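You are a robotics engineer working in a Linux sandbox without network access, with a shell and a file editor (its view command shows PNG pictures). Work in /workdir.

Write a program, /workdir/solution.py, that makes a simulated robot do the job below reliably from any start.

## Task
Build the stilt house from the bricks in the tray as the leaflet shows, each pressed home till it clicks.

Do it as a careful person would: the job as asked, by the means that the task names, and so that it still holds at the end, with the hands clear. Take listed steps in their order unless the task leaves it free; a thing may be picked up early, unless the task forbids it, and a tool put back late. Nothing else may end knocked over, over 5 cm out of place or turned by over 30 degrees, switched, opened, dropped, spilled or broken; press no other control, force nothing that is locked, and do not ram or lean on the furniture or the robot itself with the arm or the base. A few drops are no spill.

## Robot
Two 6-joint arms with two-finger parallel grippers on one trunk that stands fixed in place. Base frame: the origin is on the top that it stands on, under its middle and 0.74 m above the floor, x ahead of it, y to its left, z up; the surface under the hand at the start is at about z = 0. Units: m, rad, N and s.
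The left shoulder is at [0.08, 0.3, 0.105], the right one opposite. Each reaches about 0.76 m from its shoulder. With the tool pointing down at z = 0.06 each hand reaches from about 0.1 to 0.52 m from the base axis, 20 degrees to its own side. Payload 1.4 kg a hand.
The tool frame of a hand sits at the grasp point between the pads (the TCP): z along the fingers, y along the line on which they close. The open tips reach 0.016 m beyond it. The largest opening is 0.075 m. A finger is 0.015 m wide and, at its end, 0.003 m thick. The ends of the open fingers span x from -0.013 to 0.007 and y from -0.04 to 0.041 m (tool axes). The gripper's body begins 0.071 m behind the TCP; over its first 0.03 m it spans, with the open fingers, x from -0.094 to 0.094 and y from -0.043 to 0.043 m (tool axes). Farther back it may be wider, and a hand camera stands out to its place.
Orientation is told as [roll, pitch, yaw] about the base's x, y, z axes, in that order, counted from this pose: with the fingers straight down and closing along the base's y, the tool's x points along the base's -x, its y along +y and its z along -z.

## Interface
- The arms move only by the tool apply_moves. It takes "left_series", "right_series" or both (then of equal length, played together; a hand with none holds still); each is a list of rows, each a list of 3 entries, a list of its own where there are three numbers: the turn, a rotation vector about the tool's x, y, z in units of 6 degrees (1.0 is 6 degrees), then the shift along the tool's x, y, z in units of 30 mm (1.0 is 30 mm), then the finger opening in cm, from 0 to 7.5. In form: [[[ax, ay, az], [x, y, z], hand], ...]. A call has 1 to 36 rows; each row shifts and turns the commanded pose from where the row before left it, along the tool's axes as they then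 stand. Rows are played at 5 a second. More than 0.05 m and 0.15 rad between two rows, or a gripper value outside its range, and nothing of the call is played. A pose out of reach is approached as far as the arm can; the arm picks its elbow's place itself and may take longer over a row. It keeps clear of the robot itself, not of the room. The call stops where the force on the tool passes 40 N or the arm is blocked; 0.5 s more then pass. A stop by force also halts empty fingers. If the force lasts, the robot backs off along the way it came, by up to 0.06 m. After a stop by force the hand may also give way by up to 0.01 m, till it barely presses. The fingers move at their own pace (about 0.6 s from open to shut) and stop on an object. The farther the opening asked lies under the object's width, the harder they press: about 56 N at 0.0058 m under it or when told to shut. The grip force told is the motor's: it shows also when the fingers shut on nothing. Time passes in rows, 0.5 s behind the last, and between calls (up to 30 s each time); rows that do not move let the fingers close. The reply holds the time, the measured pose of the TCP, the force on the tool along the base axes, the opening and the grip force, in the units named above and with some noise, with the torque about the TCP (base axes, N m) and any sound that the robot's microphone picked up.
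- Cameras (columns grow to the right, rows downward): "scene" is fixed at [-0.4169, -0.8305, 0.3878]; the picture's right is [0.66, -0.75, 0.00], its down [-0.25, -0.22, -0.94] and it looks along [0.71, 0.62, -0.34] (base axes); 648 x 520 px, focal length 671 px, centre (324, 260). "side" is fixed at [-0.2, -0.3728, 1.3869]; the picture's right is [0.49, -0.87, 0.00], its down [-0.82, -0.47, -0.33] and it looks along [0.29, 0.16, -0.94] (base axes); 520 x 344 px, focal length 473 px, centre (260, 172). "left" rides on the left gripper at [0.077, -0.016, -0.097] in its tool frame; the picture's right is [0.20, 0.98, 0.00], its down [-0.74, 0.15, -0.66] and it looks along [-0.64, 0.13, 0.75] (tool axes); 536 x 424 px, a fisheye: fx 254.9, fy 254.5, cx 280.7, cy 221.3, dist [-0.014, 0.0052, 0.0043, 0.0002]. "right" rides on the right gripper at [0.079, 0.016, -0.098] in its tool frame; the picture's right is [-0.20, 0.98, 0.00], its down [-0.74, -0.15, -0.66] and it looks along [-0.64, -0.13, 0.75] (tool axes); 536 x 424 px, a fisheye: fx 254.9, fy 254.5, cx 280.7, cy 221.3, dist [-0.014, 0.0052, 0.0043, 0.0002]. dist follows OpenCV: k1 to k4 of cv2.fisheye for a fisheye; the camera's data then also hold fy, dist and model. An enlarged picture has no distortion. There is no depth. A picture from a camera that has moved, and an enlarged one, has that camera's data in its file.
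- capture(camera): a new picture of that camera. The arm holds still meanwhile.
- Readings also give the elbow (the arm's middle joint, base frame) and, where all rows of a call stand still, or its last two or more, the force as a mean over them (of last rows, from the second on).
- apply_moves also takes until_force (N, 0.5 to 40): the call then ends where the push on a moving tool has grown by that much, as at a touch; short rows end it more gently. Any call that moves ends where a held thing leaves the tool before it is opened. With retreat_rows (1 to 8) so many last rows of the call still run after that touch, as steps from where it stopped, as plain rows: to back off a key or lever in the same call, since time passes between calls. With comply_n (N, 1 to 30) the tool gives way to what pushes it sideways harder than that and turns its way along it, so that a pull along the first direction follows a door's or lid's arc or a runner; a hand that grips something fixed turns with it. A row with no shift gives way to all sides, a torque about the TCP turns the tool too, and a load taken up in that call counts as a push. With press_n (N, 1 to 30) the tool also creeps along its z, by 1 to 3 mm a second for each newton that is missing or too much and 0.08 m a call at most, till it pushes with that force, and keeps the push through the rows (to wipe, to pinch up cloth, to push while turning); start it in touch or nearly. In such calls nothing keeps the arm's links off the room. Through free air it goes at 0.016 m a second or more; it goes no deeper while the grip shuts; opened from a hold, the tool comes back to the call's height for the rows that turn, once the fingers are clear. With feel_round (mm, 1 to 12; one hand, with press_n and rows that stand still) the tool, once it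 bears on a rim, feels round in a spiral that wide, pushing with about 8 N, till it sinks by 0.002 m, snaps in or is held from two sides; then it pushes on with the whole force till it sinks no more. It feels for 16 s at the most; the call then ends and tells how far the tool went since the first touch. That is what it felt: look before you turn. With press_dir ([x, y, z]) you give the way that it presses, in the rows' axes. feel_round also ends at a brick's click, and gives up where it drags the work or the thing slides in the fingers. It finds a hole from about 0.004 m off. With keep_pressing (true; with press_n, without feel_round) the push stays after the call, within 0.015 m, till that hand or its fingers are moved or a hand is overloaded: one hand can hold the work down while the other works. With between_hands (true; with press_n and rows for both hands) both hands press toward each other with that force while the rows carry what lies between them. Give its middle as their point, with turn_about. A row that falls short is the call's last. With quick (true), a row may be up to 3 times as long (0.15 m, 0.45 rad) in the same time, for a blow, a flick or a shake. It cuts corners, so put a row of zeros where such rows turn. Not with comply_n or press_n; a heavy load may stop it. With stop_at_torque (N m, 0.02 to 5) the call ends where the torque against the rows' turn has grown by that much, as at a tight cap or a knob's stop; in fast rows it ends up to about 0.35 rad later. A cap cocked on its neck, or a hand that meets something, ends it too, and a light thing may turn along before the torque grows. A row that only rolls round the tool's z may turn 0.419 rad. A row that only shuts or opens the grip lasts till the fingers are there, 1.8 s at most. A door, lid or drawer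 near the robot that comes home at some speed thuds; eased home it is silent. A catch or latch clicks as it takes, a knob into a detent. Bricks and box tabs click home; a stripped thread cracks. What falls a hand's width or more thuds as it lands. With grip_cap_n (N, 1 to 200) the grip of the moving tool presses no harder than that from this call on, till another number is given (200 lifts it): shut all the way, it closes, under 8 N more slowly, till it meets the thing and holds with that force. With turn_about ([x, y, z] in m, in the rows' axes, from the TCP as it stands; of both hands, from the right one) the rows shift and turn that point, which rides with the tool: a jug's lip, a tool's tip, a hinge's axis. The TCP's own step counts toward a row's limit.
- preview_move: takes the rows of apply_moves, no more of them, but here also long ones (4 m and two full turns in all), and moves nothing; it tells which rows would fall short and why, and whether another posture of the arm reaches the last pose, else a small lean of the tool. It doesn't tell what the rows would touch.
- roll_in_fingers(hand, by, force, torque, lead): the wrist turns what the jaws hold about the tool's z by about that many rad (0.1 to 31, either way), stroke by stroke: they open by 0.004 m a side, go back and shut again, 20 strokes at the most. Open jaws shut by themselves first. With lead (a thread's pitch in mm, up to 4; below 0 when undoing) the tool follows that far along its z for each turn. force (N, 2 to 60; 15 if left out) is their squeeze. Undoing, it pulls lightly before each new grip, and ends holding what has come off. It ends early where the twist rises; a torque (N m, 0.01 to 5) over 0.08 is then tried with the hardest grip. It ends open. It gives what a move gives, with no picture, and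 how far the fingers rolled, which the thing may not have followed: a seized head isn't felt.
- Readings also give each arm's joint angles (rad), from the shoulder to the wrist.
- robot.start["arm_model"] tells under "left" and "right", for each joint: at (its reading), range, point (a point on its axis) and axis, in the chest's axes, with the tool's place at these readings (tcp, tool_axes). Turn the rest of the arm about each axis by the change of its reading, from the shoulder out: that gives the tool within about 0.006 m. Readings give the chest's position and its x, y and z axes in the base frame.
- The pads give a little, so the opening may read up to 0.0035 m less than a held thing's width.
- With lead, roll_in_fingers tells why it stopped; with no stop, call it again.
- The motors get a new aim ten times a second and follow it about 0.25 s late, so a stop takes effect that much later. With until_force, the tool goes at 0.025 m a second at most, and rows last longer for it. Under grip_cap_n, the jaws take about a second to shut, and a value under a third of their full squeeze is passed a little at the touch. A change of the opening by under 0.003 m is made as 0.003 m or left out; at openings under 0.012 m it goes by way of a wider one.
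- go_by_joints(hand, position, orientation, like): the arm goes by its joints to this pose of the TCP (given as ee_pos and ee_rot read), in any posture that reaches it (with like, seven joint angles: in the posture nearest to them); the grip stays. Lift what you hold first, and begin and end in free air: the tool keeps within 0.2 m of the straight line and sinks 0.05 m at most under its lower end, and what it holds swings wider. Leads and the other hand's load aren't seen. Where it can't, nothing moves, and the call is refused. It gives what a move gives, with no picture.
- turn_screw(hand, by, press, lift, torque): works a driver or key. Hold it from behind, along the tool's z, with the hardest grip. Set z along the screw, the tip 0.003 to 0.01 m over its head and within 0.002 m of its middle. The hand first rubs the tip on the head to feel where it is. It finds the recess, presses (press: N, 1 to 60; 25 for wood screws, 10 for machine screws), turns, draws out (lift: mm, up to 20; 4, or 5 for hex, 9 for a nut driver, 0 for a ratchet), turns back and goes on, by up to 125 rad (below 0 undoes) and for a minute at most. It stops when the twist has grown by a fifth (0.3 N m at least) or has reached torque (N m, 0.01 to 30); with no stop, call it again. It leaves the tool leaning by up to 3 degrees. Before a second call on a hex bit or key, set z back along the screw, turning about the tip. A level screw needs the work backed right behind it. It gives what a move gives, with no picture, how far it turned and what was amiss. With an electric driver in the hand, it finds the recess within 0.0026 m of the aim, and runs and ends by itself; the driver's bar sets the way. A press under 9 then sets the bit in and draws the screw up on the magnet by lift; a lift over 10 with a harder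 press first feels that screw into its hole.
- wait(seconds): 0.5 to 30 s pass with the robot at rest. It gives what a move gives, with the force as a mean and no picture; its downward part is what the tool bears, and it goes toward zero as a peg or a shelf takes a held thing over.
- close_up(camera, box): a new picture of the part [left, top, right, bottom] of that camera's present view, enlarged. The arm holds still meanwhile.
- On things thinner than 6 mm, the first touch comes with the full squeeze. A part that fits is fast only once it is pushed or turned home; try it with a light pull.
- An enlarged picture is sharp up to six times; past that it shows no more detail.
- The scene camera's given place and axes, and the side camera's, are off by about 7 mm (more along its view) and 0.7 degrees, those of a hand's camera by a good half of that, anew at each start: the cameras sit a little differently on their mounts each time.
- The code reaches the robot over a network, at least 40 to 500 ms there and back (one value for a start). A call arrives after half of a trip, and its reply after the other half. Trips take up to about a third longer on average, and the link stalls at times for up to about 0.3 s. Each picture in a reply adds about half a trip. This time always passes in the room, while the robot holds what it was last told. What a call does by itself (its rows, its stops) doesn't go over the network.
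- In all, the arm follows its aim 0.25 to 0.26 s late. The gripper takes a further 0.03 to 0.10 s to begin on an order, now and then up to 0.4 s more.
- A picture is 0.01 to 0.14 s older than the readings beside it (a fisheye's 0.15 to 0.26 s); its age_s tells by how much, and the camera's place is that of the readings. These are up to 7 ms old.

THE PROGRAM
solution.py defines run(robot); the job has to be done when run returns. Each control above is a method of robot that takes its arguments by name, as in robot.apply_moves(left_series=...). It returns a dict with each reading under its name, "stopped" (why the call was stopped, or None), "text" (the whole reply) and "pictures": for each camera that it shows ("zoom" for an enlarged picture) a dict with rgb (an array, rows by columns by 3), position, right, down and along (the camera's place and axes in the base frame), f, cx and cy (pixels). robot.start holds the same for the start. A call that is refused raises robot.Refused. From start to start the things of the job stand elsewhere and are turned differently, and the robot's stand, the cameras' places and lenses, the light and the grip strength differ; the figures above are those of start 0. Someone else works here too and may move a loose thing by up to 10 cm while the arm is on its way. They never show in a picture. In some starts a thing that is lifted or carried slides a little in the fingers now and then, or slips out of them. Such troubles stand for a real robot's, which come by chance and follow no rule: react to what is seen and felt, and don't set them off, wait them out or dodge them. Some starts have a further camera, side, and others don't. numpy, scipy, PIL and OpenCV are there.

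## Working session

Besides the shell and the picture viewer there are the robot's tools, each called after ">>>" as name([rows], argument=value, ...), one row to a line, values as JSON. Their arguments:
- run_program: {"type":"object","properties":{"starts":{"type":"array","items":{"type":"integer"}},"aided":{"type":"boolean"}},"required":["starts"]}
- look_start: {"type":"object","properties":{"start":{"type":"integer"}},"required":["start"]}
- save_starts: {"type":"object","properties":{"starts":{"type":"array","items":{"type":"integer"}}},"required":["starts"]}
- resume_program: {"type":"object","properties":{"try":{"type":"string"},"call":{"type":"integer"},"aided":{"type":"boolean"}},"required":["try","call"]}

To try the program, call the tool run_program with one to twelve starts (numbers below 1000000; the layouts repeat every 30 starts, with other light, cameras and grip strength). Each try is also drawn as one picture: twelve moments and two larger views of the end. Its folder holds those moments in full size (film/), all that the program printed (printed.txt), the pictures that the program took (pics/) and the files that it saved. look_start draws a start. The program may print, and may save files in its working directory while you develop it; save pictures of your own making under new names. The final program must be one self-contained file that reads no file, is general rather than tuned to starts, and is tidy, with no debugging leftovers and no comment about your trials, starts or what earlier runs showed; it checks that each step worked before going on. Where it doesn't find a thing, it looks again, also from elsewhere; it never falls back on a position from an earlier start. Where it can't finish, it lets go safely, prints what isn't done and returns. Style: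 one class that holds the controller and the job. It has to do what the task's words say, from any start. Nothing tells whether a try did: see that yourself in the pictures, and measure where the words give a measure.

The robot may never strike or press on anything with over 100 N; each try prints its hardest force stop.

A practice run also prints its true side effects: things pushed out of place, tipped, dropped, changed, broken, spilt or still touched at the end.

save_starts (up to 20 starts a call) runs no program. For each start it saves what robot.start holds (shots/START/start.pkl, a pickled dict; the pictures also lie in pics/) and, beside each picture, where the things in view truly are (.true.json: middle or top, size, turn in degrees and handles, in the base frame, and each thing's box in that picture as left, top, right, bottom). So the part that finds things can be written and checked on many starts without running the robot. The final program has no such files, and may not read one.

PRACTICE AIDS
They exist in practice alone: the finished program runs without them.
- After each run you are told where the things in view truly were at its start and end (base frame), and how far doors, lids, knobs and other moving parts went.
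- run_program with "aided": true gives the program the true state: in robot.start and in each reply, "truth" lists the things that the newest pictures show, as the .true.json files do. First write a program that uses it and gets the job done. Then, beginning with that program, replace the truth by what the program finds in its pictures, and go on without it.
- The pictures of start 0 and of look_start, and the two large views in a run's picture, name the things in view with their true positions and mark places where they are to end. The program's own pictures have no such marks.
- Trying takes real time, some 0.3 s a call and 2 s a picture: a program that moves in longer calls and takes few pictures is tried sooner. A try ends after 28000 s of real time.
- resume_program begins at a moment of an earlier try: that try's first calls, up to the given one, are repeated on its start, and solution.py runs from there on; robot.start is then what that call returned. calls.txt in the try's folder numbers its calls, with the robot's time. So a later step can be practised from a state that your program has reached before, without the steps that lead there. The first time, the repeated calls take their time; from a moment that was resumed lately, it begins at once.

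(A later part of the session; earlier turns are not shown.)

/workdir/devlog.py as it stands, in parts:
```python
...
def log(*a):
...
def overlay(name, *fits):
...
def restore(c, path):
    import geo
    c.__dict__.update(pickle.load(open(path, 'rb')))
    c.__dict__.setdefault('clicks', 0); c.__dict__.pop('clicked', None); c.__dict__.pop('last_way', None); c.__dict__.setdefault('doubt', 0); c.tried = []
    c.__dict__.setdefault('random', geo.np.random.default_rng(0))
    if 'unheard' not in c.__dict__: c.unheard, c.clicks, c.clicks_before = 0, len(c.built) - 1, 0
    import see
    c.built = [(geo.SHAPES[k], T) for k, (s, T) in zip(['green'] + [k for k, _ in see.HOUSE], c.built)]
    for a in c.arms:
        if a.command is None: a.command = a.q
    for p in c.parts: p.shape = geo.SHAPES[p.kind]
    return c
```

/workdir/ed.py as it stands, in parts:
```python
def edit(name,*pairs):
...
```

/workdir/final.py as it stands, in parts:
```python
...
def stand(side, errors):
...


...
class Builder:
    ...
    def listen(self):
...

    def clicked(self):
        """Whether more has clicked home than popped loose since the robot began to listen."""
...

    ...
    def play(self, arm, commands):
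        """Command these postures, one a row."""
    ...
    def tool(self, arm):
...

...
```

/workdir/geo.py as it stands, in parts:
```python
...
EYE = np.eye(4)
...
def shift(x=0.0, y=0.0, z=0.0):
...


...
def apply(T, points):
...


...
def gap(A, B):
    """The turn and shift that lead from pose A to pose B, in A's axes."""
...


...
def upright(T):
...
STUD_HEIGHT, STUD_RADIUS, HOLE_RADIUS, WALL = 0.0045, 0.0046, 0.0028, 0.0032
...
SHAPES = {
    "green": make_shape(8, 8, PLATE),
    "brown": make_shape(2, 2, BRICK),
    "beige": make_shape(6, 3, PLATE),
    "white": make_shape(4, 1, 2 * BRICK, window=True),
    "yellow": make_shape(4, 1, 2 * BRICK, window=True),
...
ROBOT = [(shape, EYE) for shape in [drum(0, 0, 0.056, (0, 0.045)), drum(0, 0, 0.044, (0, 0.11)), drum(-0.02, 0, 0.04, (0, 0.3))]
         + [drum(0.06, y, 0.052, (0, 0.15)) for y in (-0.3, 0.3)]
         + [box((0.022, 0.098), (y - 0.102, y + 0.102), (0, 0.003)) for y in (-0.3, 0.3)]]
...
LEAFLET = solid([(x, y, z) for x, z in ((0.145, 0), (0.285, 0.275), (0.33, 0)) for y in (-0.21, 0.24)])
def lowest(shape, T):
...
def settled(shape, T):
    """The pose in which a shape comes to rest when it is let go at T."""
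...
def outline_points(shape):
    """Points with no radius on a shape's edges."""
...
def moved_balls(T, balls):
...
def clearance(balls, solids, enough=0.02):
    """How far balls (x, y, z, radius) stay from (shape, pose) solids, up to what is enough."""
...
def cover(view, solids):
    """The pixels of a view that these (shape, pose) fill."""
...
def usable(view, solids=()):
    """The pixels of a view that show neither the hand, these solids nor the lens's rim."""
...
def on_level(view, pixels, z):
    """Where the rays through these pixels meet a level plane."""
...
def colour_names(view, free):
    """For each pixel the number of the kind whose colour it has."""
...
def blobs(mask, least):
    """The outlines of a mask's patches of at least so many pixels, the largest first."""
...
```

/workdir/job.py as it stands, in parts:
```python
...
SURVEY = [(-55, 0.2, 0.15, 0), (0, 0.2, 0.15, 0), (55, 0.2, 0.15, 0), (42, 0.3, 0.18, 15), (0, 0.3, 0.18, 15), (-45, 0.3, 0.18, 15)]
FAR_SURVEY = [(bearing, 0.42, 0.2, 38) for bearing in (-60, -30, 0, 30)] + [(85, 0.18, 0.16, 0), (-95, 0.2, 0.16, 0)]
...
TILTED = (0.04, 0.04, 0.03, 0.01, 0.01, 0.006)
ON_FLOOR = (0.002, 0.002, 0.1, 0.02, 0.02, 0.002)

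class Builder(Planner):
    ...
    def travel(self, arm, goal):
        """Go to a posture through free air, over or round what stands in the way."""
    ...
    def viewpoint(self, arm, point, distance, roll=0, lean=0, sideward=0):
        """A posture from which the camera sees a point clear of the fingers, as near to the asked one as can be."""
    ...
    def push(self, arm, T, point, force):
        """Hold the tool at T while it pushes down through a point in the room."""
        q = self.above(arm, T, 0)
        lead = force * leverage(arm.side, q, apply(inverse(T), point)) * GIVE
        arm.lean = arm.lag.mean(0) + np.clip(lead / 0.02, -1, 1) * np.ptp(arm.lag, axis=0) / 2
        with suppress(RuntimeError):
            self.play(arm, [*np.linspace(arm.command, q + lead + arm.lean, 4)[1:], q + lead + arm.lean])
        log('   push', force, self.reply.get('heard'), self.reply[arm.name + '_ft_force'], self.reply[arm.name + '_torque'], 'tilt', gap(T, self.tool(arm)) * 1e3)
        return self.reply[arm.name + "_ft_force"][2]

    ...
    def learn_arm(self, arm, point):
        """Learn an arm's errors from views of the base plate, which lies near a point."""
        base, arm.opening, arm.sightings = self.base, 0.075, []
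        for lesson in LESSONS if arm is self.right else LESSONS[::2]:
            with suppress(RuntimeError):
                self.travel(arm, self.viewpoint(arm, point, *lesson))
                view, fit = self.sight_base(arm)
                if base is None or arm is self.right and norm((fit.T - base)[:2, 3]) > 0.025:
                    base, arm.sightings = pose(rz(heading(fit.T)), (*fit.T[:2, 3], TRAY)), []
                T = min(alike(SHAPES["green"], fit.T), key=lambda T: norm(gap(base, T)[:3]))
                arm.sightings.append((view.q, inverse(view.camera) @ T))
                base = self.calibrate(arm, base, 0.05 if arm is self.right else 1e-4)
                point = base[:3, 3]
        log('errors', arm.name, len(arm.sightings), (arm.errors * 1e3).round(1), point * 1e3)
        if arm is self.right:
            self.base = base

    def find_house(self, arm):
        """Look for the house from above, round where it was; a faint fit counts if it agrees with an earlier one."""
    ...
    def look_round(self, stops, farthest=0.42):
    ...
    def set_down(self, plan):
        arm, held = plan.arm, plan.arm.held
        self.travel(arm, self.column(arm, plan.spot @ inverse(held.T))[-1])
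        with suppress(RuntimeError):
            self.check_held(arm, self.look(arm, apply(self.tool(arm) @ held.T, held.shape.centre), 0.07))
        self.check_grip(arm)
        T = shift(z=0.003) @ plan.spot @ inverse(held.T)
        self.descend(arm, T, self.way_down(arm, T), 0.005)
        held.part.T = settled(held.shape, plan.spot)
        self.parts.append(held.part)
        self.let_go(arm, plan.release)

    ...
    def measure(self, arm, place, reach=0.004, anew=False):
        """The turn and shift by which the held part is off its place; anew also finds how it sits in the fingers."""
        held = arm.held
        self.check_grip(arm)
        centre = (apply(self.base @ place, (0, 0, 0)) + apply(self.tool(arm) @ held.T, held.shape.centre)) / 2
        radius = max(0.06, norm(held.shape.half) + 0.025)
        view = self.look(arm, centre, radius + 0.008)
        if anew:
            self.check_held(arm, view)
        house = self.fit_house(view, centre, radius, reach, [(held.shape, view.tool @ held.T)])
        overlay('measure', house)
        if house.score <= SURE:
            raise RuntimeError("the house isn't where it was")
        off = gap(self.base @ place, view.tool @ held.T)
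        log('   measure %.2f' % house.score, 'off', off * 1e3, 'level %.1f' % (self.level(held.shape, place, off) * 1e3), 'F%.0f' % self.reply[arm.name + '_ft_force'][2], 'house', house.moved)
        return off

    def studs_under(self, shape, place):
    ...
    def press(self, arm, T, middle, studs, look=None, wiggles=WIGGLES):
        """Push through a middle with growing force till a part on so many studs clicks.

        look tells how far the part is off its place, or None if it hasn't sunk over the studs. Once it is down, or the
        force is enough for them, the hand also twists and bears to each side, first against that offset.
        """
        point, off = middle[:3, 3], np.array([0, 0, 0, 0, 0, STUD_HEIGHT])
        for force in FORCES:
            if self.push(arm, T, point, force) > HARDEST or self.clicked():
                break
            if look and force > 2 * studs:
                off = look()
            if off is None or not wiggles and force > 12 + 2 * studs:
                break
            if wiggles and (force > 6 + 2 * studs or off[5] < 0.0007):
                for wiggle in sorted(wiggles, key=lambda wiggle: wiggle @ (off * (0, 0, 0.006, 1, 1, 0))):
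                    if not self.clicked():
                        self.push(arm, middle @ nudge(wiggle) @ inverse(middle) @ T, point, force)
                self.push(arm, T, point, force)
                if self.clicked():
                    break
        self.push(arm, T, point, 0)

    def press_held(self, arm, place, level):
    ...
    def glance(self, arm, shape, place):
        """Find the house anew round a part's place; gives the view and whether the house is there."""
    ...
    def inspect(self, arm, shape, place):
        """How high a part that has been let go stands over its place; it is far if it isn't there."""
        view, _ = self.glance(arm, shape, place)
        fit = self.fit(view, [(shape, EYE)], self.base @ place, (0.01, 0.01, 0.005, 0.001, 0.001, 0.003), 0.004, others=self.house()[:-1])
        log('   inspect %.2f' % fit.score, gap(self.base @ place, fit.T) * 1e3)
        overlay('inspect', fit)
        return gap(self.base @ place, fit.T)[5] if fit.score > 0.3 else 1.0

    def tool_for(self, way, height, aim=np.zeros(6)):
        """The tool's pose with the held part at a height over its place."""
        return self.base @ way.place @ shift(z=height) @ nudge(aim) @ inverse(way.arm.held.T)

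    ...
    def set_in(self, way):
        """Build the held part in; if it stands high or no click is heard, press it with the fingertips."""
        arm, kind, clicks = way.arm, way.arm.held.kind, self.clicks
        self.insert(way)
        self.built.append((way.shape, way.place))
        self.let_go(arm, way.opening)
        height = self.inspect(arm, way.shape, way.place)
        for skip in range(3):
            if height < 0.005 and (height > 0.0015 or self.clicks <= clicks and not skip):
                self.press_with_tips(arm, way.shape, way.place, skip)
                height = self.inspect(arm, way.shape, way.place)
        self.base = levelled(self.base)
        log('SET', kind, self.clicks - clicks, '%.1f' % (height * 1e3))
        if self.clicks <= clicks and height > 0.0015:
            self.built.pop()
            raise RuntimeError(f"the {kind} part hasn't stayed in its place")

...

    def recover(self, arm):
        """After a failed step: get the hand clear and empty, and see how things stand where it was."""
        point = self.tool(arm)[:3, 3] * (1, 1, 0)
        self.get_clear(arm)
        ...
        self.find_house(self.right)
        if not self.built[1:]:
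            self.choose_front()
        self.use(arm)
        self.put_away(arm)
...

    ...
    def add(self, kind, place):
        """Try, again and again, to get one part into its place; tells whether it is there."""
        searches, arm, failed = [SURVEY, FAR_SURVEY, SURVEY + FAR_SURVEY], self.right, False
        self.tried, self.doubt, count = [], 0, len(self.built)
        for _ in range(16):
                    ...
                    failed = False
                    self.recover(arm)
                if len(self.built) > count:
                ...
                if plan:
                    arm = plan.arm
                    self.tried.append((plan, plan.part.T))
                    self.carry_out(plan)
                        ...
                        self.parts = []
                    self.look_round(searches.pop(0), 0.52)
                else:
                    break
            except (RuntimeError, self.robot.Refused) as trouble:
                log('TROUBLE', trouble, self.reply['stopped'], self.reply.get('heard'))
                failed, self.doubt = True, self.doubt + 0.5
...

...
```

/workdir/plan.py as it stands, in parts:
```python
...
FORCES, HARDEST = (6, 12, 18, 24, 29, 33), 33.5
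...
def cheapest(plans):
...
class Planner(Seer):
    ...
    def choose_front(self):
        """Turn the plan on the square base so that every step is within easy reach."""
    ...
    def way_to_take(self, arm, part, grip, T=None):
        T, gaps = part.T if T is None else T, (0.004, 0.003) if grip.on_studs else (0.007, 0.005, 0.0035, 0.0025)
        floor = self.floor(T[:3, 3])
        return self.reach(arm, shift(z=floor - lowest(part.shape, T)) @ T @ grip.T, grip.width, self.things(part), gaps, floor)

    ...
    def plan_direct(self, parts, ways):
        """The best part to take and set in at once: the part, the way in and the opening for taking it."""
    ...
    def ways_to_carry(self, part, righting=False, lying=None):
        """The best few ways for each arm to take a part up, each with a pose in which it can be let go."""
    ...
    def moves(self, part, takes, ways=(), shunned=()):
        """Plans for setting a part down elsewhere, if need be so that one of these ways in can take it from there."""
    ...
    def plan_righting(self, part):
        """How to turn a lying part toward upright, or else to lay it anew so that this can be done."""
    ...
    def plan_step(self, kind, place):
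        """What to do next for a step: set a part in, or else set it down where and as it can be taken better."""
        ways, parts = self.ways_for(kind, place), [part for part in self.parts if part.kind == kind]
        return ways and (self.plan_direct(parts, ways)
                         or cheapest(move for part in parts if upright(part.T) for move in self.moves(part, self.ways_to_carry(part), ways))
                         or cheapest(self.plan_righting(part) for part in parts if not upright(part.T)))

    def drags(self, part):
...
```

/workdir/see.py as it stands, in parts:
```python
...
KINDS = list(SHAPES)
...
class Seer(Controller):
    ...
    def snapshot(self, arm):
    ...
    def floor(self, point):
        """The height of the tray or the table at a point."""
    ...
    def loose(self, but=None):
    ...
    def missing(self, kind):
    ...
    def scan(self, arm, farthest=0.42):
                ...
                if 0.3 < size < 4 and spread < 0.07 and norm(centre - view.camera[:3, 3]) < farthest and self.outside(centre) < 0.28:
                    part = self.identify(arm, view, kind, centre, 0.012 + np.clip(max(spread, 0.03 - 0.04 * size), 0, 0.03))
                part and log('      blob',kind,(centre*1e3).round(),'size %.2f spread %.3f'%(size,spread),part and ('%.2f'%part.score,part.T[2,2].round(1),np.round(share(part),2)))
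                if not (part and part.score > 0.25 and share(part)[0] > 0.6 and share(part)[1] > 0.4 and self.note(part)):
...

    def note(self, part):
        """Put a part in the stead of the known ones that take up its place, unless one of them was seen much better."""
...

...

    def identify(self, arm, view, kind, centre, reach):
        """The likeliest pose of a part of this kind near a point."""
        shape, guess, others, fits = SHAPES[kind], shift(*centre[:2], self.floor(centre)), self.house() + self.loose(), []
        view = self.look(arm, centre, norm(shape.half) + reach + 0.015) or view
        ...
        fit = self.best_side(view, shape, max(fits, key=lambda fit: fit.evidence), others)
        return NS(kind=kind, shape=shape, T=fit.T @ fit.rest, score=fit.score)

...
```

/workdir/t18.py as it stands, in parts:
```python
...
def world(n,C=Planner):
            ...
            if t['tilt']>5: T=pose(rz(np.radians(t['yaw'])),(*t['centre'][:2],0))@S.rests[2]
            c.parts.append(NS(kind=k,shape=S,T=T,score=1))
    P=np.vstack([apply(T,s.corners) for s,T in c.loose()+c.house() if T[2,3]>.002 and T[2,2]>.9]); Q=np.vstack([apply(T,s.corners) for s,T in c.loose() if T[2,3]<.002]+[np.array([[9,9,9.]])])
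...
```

```bash
cd /workdir && cat > e62.py <<'EOF'
from ed import edit
edit('see.py',
('''                    part = self.identify(arm, view, kind, centre, 0.012 + np.clip(max(spread, 0.03 - 0.04 * size), 0, 0.03))
''','''                    reach = 0.012 + np.clip(max(spread, 0.03 - 0.04 * size), 0, 0.03)
                    part = self.identify(arm, view, kind, centre, self.floor(centre), reach)
'''),
('''    def note(self, part):''','''    def scan_house(self, arm, kind):
        """Look for a loose part of this kind that has fallen on the studs of the house."""
        view, shape, house, found = self.snapshot(arm), SHAPES[kind], self.house(), []
        names = colour_names(view, usable(view, house + ROBOT + [(LEAFLET, self.tray)]))
        strange = cover(view, house) & usable(view, [piece for piece in house if piece[0] is shape] + self.loose())
        levels = {round(T[2, 3] + built.height + STUD_HEIGHT, 4) for built, T in house}
        for outline, level in product(blobs((names == KINDS.index(kind)) & (strange > 0), 120)[:2], levels):
            centre = on_level(view, outline.mean(0), level + 0.6 * shape.height)[0]
            if clearance(np.array([(*centre[:2], level, 0)]), house, 0.03) < 0.02:
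                part = self.identify(arm, view, kind, centre, level, 0.03)
                room = clearance(moved_balls(part.T, outline_points(shape)), house)
                log('   perched', kind, (part.T[:3, 3] * 1e3).round(), part.T[2, 2].round(1), '%.2f %.1f' % (part.score, room * 1e3))
                if part.score > 0.35 and abs(room) < 0.003:
                    found.append(part)
        if found:
            part = max(found, key=lambda part: part.score)
            part.perched = True
            self.note(part)

    def note(self, part):'''),
('''    def identify(self, arm, view, kind, centre, reach):
        """The likeliest pose of a part of this kind near a point."""
        shape, guess, others, fits = SHAPES[kind], shift(*centre[:2], self.floor(centre)), self.house() + self.loose(), []''',
'''    def identify(self, arm, view, kind, centre, level, reach):
        """The likeliest pose of a part of this kind that rests on a level near a point."""
        shape, guess, others, fits = SHAPES[kind], shift(*centre[:2], level), self.house() + self.loose(), []'''),
('T=fit.T @ fit.rest, score=fit.score)','T=fit.T @ fit.rest, score=fit.score, perched=False)'),
)
edit('plan.py',
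('''        floor = self.floor(T[:3, 3])
''','''        floor = lowest(part.shape, T) if part.perched and T is part.T else self.floor(T[:3, 3])
'''),
('''        return ways and (self.plan_direct(parts, ways)
                         or cheapest(move for part in parts if upright(part.T) for move in self.moves(part, self.ways_to_carry(part), ways))
                         or cheapest(self.plan_righting(part) for part in parts if not upright(part.T)))
''','''        fetch = cheapest(move for part in self.parts if part.perched for move in self.moves(part, self.ways_to_carry(part)))
        if fetch or not ways:
            return fetch
        return (self.plan_direct(parts, ways)
                or cheapest(move for part in parts if upright(part.T) for move in self.moves(part, self.ways_to_carry(part), ways))
                or cheapest(self.plan_righting(part) for part in parts if not upright(part.T)))
'''),
('''        """What to do next for a step: set a part in, or else set it down where and as it can be taken better."""''',
'''        """What to do next for a step: fetch a fallen part off the house, set a part in, or lay it so that it can be taken better."""'''),
)
edit('job.py',
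('''            self.play(arm, [*np.linspace(arm.command, q + lead + arm.lean, 4)[1:], q + lead + arm.lean])''',
'''            self.play(arm, [*np.linspace(arm.command, q + lead + arm.lean, 4)[1:]] + [q + lead + arm.lean] * (5 if force else 1))'''),
('''        held.part.T = settled(held.shape, plan.spot)
''','''        held.part.T, held.part.perched = settled(held.shape, plan.spot), False
'''),
('''            if self.push(arm, T, point, force) > HARDEST or self.clicked():
''','''            if self.push(arm, T, point, force) > HARDEST or self.clicked() or gap(T, self.tool(arm))[5] > 0.013:
'''),
('''        self.base = base
        home = self.clicked() or levels''','''        if self.clicked():
            self.measure(arm, place)
        self.base = base
        home = self.clicked() or levels'''),
('''        """The turn and shift by which the held part is off its place; anew also finds how it sits in the fingers."""''',
'''        """The turn and shift by which the held part is off its place; anew also finds how it sits in the fingers.

        A click that came while it is still above its studs was another part's.
        """'''),
('''        off = gap(self.base @ place, view.tool @ held.T)
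''','''        off = gap(self.base @ place, view.tool @ held.T)
        if off[5] > 0.003:
            self.listen()
'''),
(('''        view, _ = self.glance(arm, shape, place)
''','''    def tool_for('''),
'''        for roll in (0, 40, -40):
            with suppress(RuntimeError):
                if roll:
                    self.travel(arm, self.viewpoint(arm, apply(self.base @ place, shape.centre), 0.17, roll))
                view, _ = self.glance(arm, shape, place)
                fit = self.fit(view, [(shape, EYE)], self.base @ place, SEATED, 0.004, others=self.house()[:-1])
                log('   inspect %.2f' % fit.score, gap(self.base @ place, fit.T) * 1e3)
                overlay('inspect', fit)
                if fit.score > 0.28:
                    return gap(self.base @ place, fit.T)[5]
        return 1.0

'''),
('''ON_FLOOR = (''','''SEATED = (0.01, 0.01, 0.005, 0.001, 0.001, 0.003)
ON_FLOOR = ('''),
('''        if self.clicks <= clicks and height > 0.0015:
''','''        if height > (0.0035 if self.clicks > clicks else 0.0015):
'''),
('''    def recover(self, arm):
        """After a failed step: get the hand clear and empty, and see how things stand where it was."""''',
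'''    def recover(self, arm, kind):
        """After a failure with a part of this kind: get the hand clear and empty, and see how things stand."""'''),
('''        if not self.built[1:]:
            self.choose_front()
''','''        if self.missing(kind) > 0 and not arm.held:
            self.scan_house(self.right, kind)
        if not self.built[1:]:
            self.choose_front()
'''),
('''        searches, arm, failed = [SURVEY, FAR_SURVEY, SURVEY + FAR_SURVEY], self.right, False
''','''        searches, arm, handled, failed = [SURVEY, FAR_SURVEY, SURVEY + FAR_SURVEY], self.right, kind, False
'''),
('self.recover(arm)','self.recover(arm, handled)'),
('''                    arm = plan.arm
                    self.tried''','''                    arm, handled = plan.arm, plan.part.kind
                    self.tried'''),
('''                    self.look_round(searches.pop(0), 0.52)
''','''                    self.look_round(searches.pop(0), 0.52)
                    if self.missing(kind) > 0:
                        self.find_house(self.right)
                        self.scan_house(self.right, kind)
'''),
)
edit('devlog.py',("for p in c.parts: p.shape = geo.SHAPES[p.kind]","for p in c.parts: p.shape = geo.SHAPES[p.kind]; p.__dict__.setdefault('perched', False)"))
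edit('t18.py',("T=T,score=1)","T=T,score=1,perched=False)"))
EOF
PYTHONPATH=. python3 e62.py && python3 -c "import job" && sed -n '/^def clearance/,/^$/p;/^def outline_points/,/^$/p' geo.py && python3 sh.py 042_start213 228 229 @0231 2>&1 | tail -3; sed -n 224,236p runs/042_start213/calls.txt
```

```text
def outline_points(shape):
    """Points with no radius on a shape's edges."""
    return np.pad(np.vstack([shape.corners, shape.edges[~shape.edges[:, 6:].any(1), :3][::4]]), ((0, 0), (0, 1)))

def clearance(balls, solids, enough=0.02):
    """How far balls (x, y, z, radius) stay from (shape, pose) solids, up to what is enough."""
    radii = balls[:, 3:]
    low, high, least = (balls[:, :3] - radii).min(0), (balls[:, :3] + radii).max(0), enough
    for shape, T in solids:
        corners = apply(T, shape.corners)
        start, end = corners.min(0) - least, corners.max(0) + least
        if least < -0.001 or (start > high).any() or (end < low).any():
            continue
        near = balls[((balls[:, :3] + radii > start) & (balls[:, :3] - radii < end)).all(1)]
        if len(near):
            local = (near[:, :3] - T[:3, 3]) @ T[:3, :3]
            away = (local @ shape.planes[:, :3].T + shape.planes[:, 3]).max(1)
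            if len(shape.studs):
                first, last = shape.studs[0], shape.studs[-1]
                stud = np.clip(first + np.round((local[:, :2] - first) / PITCH) * PITCH, first, last)
                above = np.abs(local[:, 2] - shape.height) - STUD_HEIGHT
                away = np.minimum(away, np.maximum(norm(local[:, :2] - stud) - STUD_RADIUS, above))
            least = min(least, (away - near[:, 3]).min())
    return least

    p=dict(next(iter(calls[n-1][2]['pictures'].values()))); p['rgb']=cv2.imdecode(p['rgb'],1); return p
           ~~~~^^^^^^^^^^^^^^^^^^^^^^^^^^^^^^^^^^^^^^^^^^
StopIteration
224 344.1 s close_up
225 346.4 s apply_moves
226 347.2 s go_by_joints
227 348.7 s apply_moves
228 349.5 s go_by_joints
229 352.2 s apply_moves
230 352.3 s capture
231 352.5 s close_up
232 355.6 s apply_moves
233 355.8 s capture
234 359.1 s apply_moves
235 359.2 s capture
236 365.0 s apply_moves
```

```bash
cd /workdir && ls && wc -l job.py see.py plan.py body.py arm.py geo.py
```

```text
__pycache__
arm.py
body.py
build.py
clicks.py
dbg.py
dev.py
devlog.py
devrun.py
e60.py
e61.py
e62.py
ed.py
ev.sh
exp2.py
exp3.py
exp4.py
exp5.py
final.py
final_032.py
final_037.py
final_042.py
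geo.py
heard.py
hybrid.py
job.py
kin.py
lay.py
lg.sh
lib0.py
lv.py
mm.py
ms.sh
o1.txt
o2.txt
off.py
old19
old31
p1.txt
p2.txt
pics
plan.py
prev2.pkl
q.py
q2.py
q3.py
q4.py
rec.py
replay.py
runs
s60.pkl
see.py
sh.py
shots
solution.py
start0
t1.py
t10.py
t11.py
t12.py
t13.py
t14.py
t15.py
t16.py
t17.py
t18.py
t19.py
t2.py
t20.py
t21.py
t22.py
t23.py
t24.py
t25.py
t26.py
t27.py
t28.py
t29.py
t3.py
t30.out
t30.py
t31.py
t32.py
t33.py
t34.py
t35.py
t36.py
t37.py
t38.py
t39.py
t4.py
t40.py
t41.py
t42.py
t43.py
t44.py
t45.py
t46.py
t47.py
t48.py
t49.py
t5.py
t50.py
t51.py
t52.py
t53.py
t54.py
t55.py
t56.py
t57.py
t58.py
t59.py
t6.py
t60.py
t61.py
t62.py
t63.py
t64.py
t7.py
t8.py
t9.py
tools_sheet.py
v
vis.py
x1.py
x2.py
   719 job.py
   145 see.py
   327 plan.py
   220 body.py
   113 arm.py
   606 geo.py
  2130 total
```

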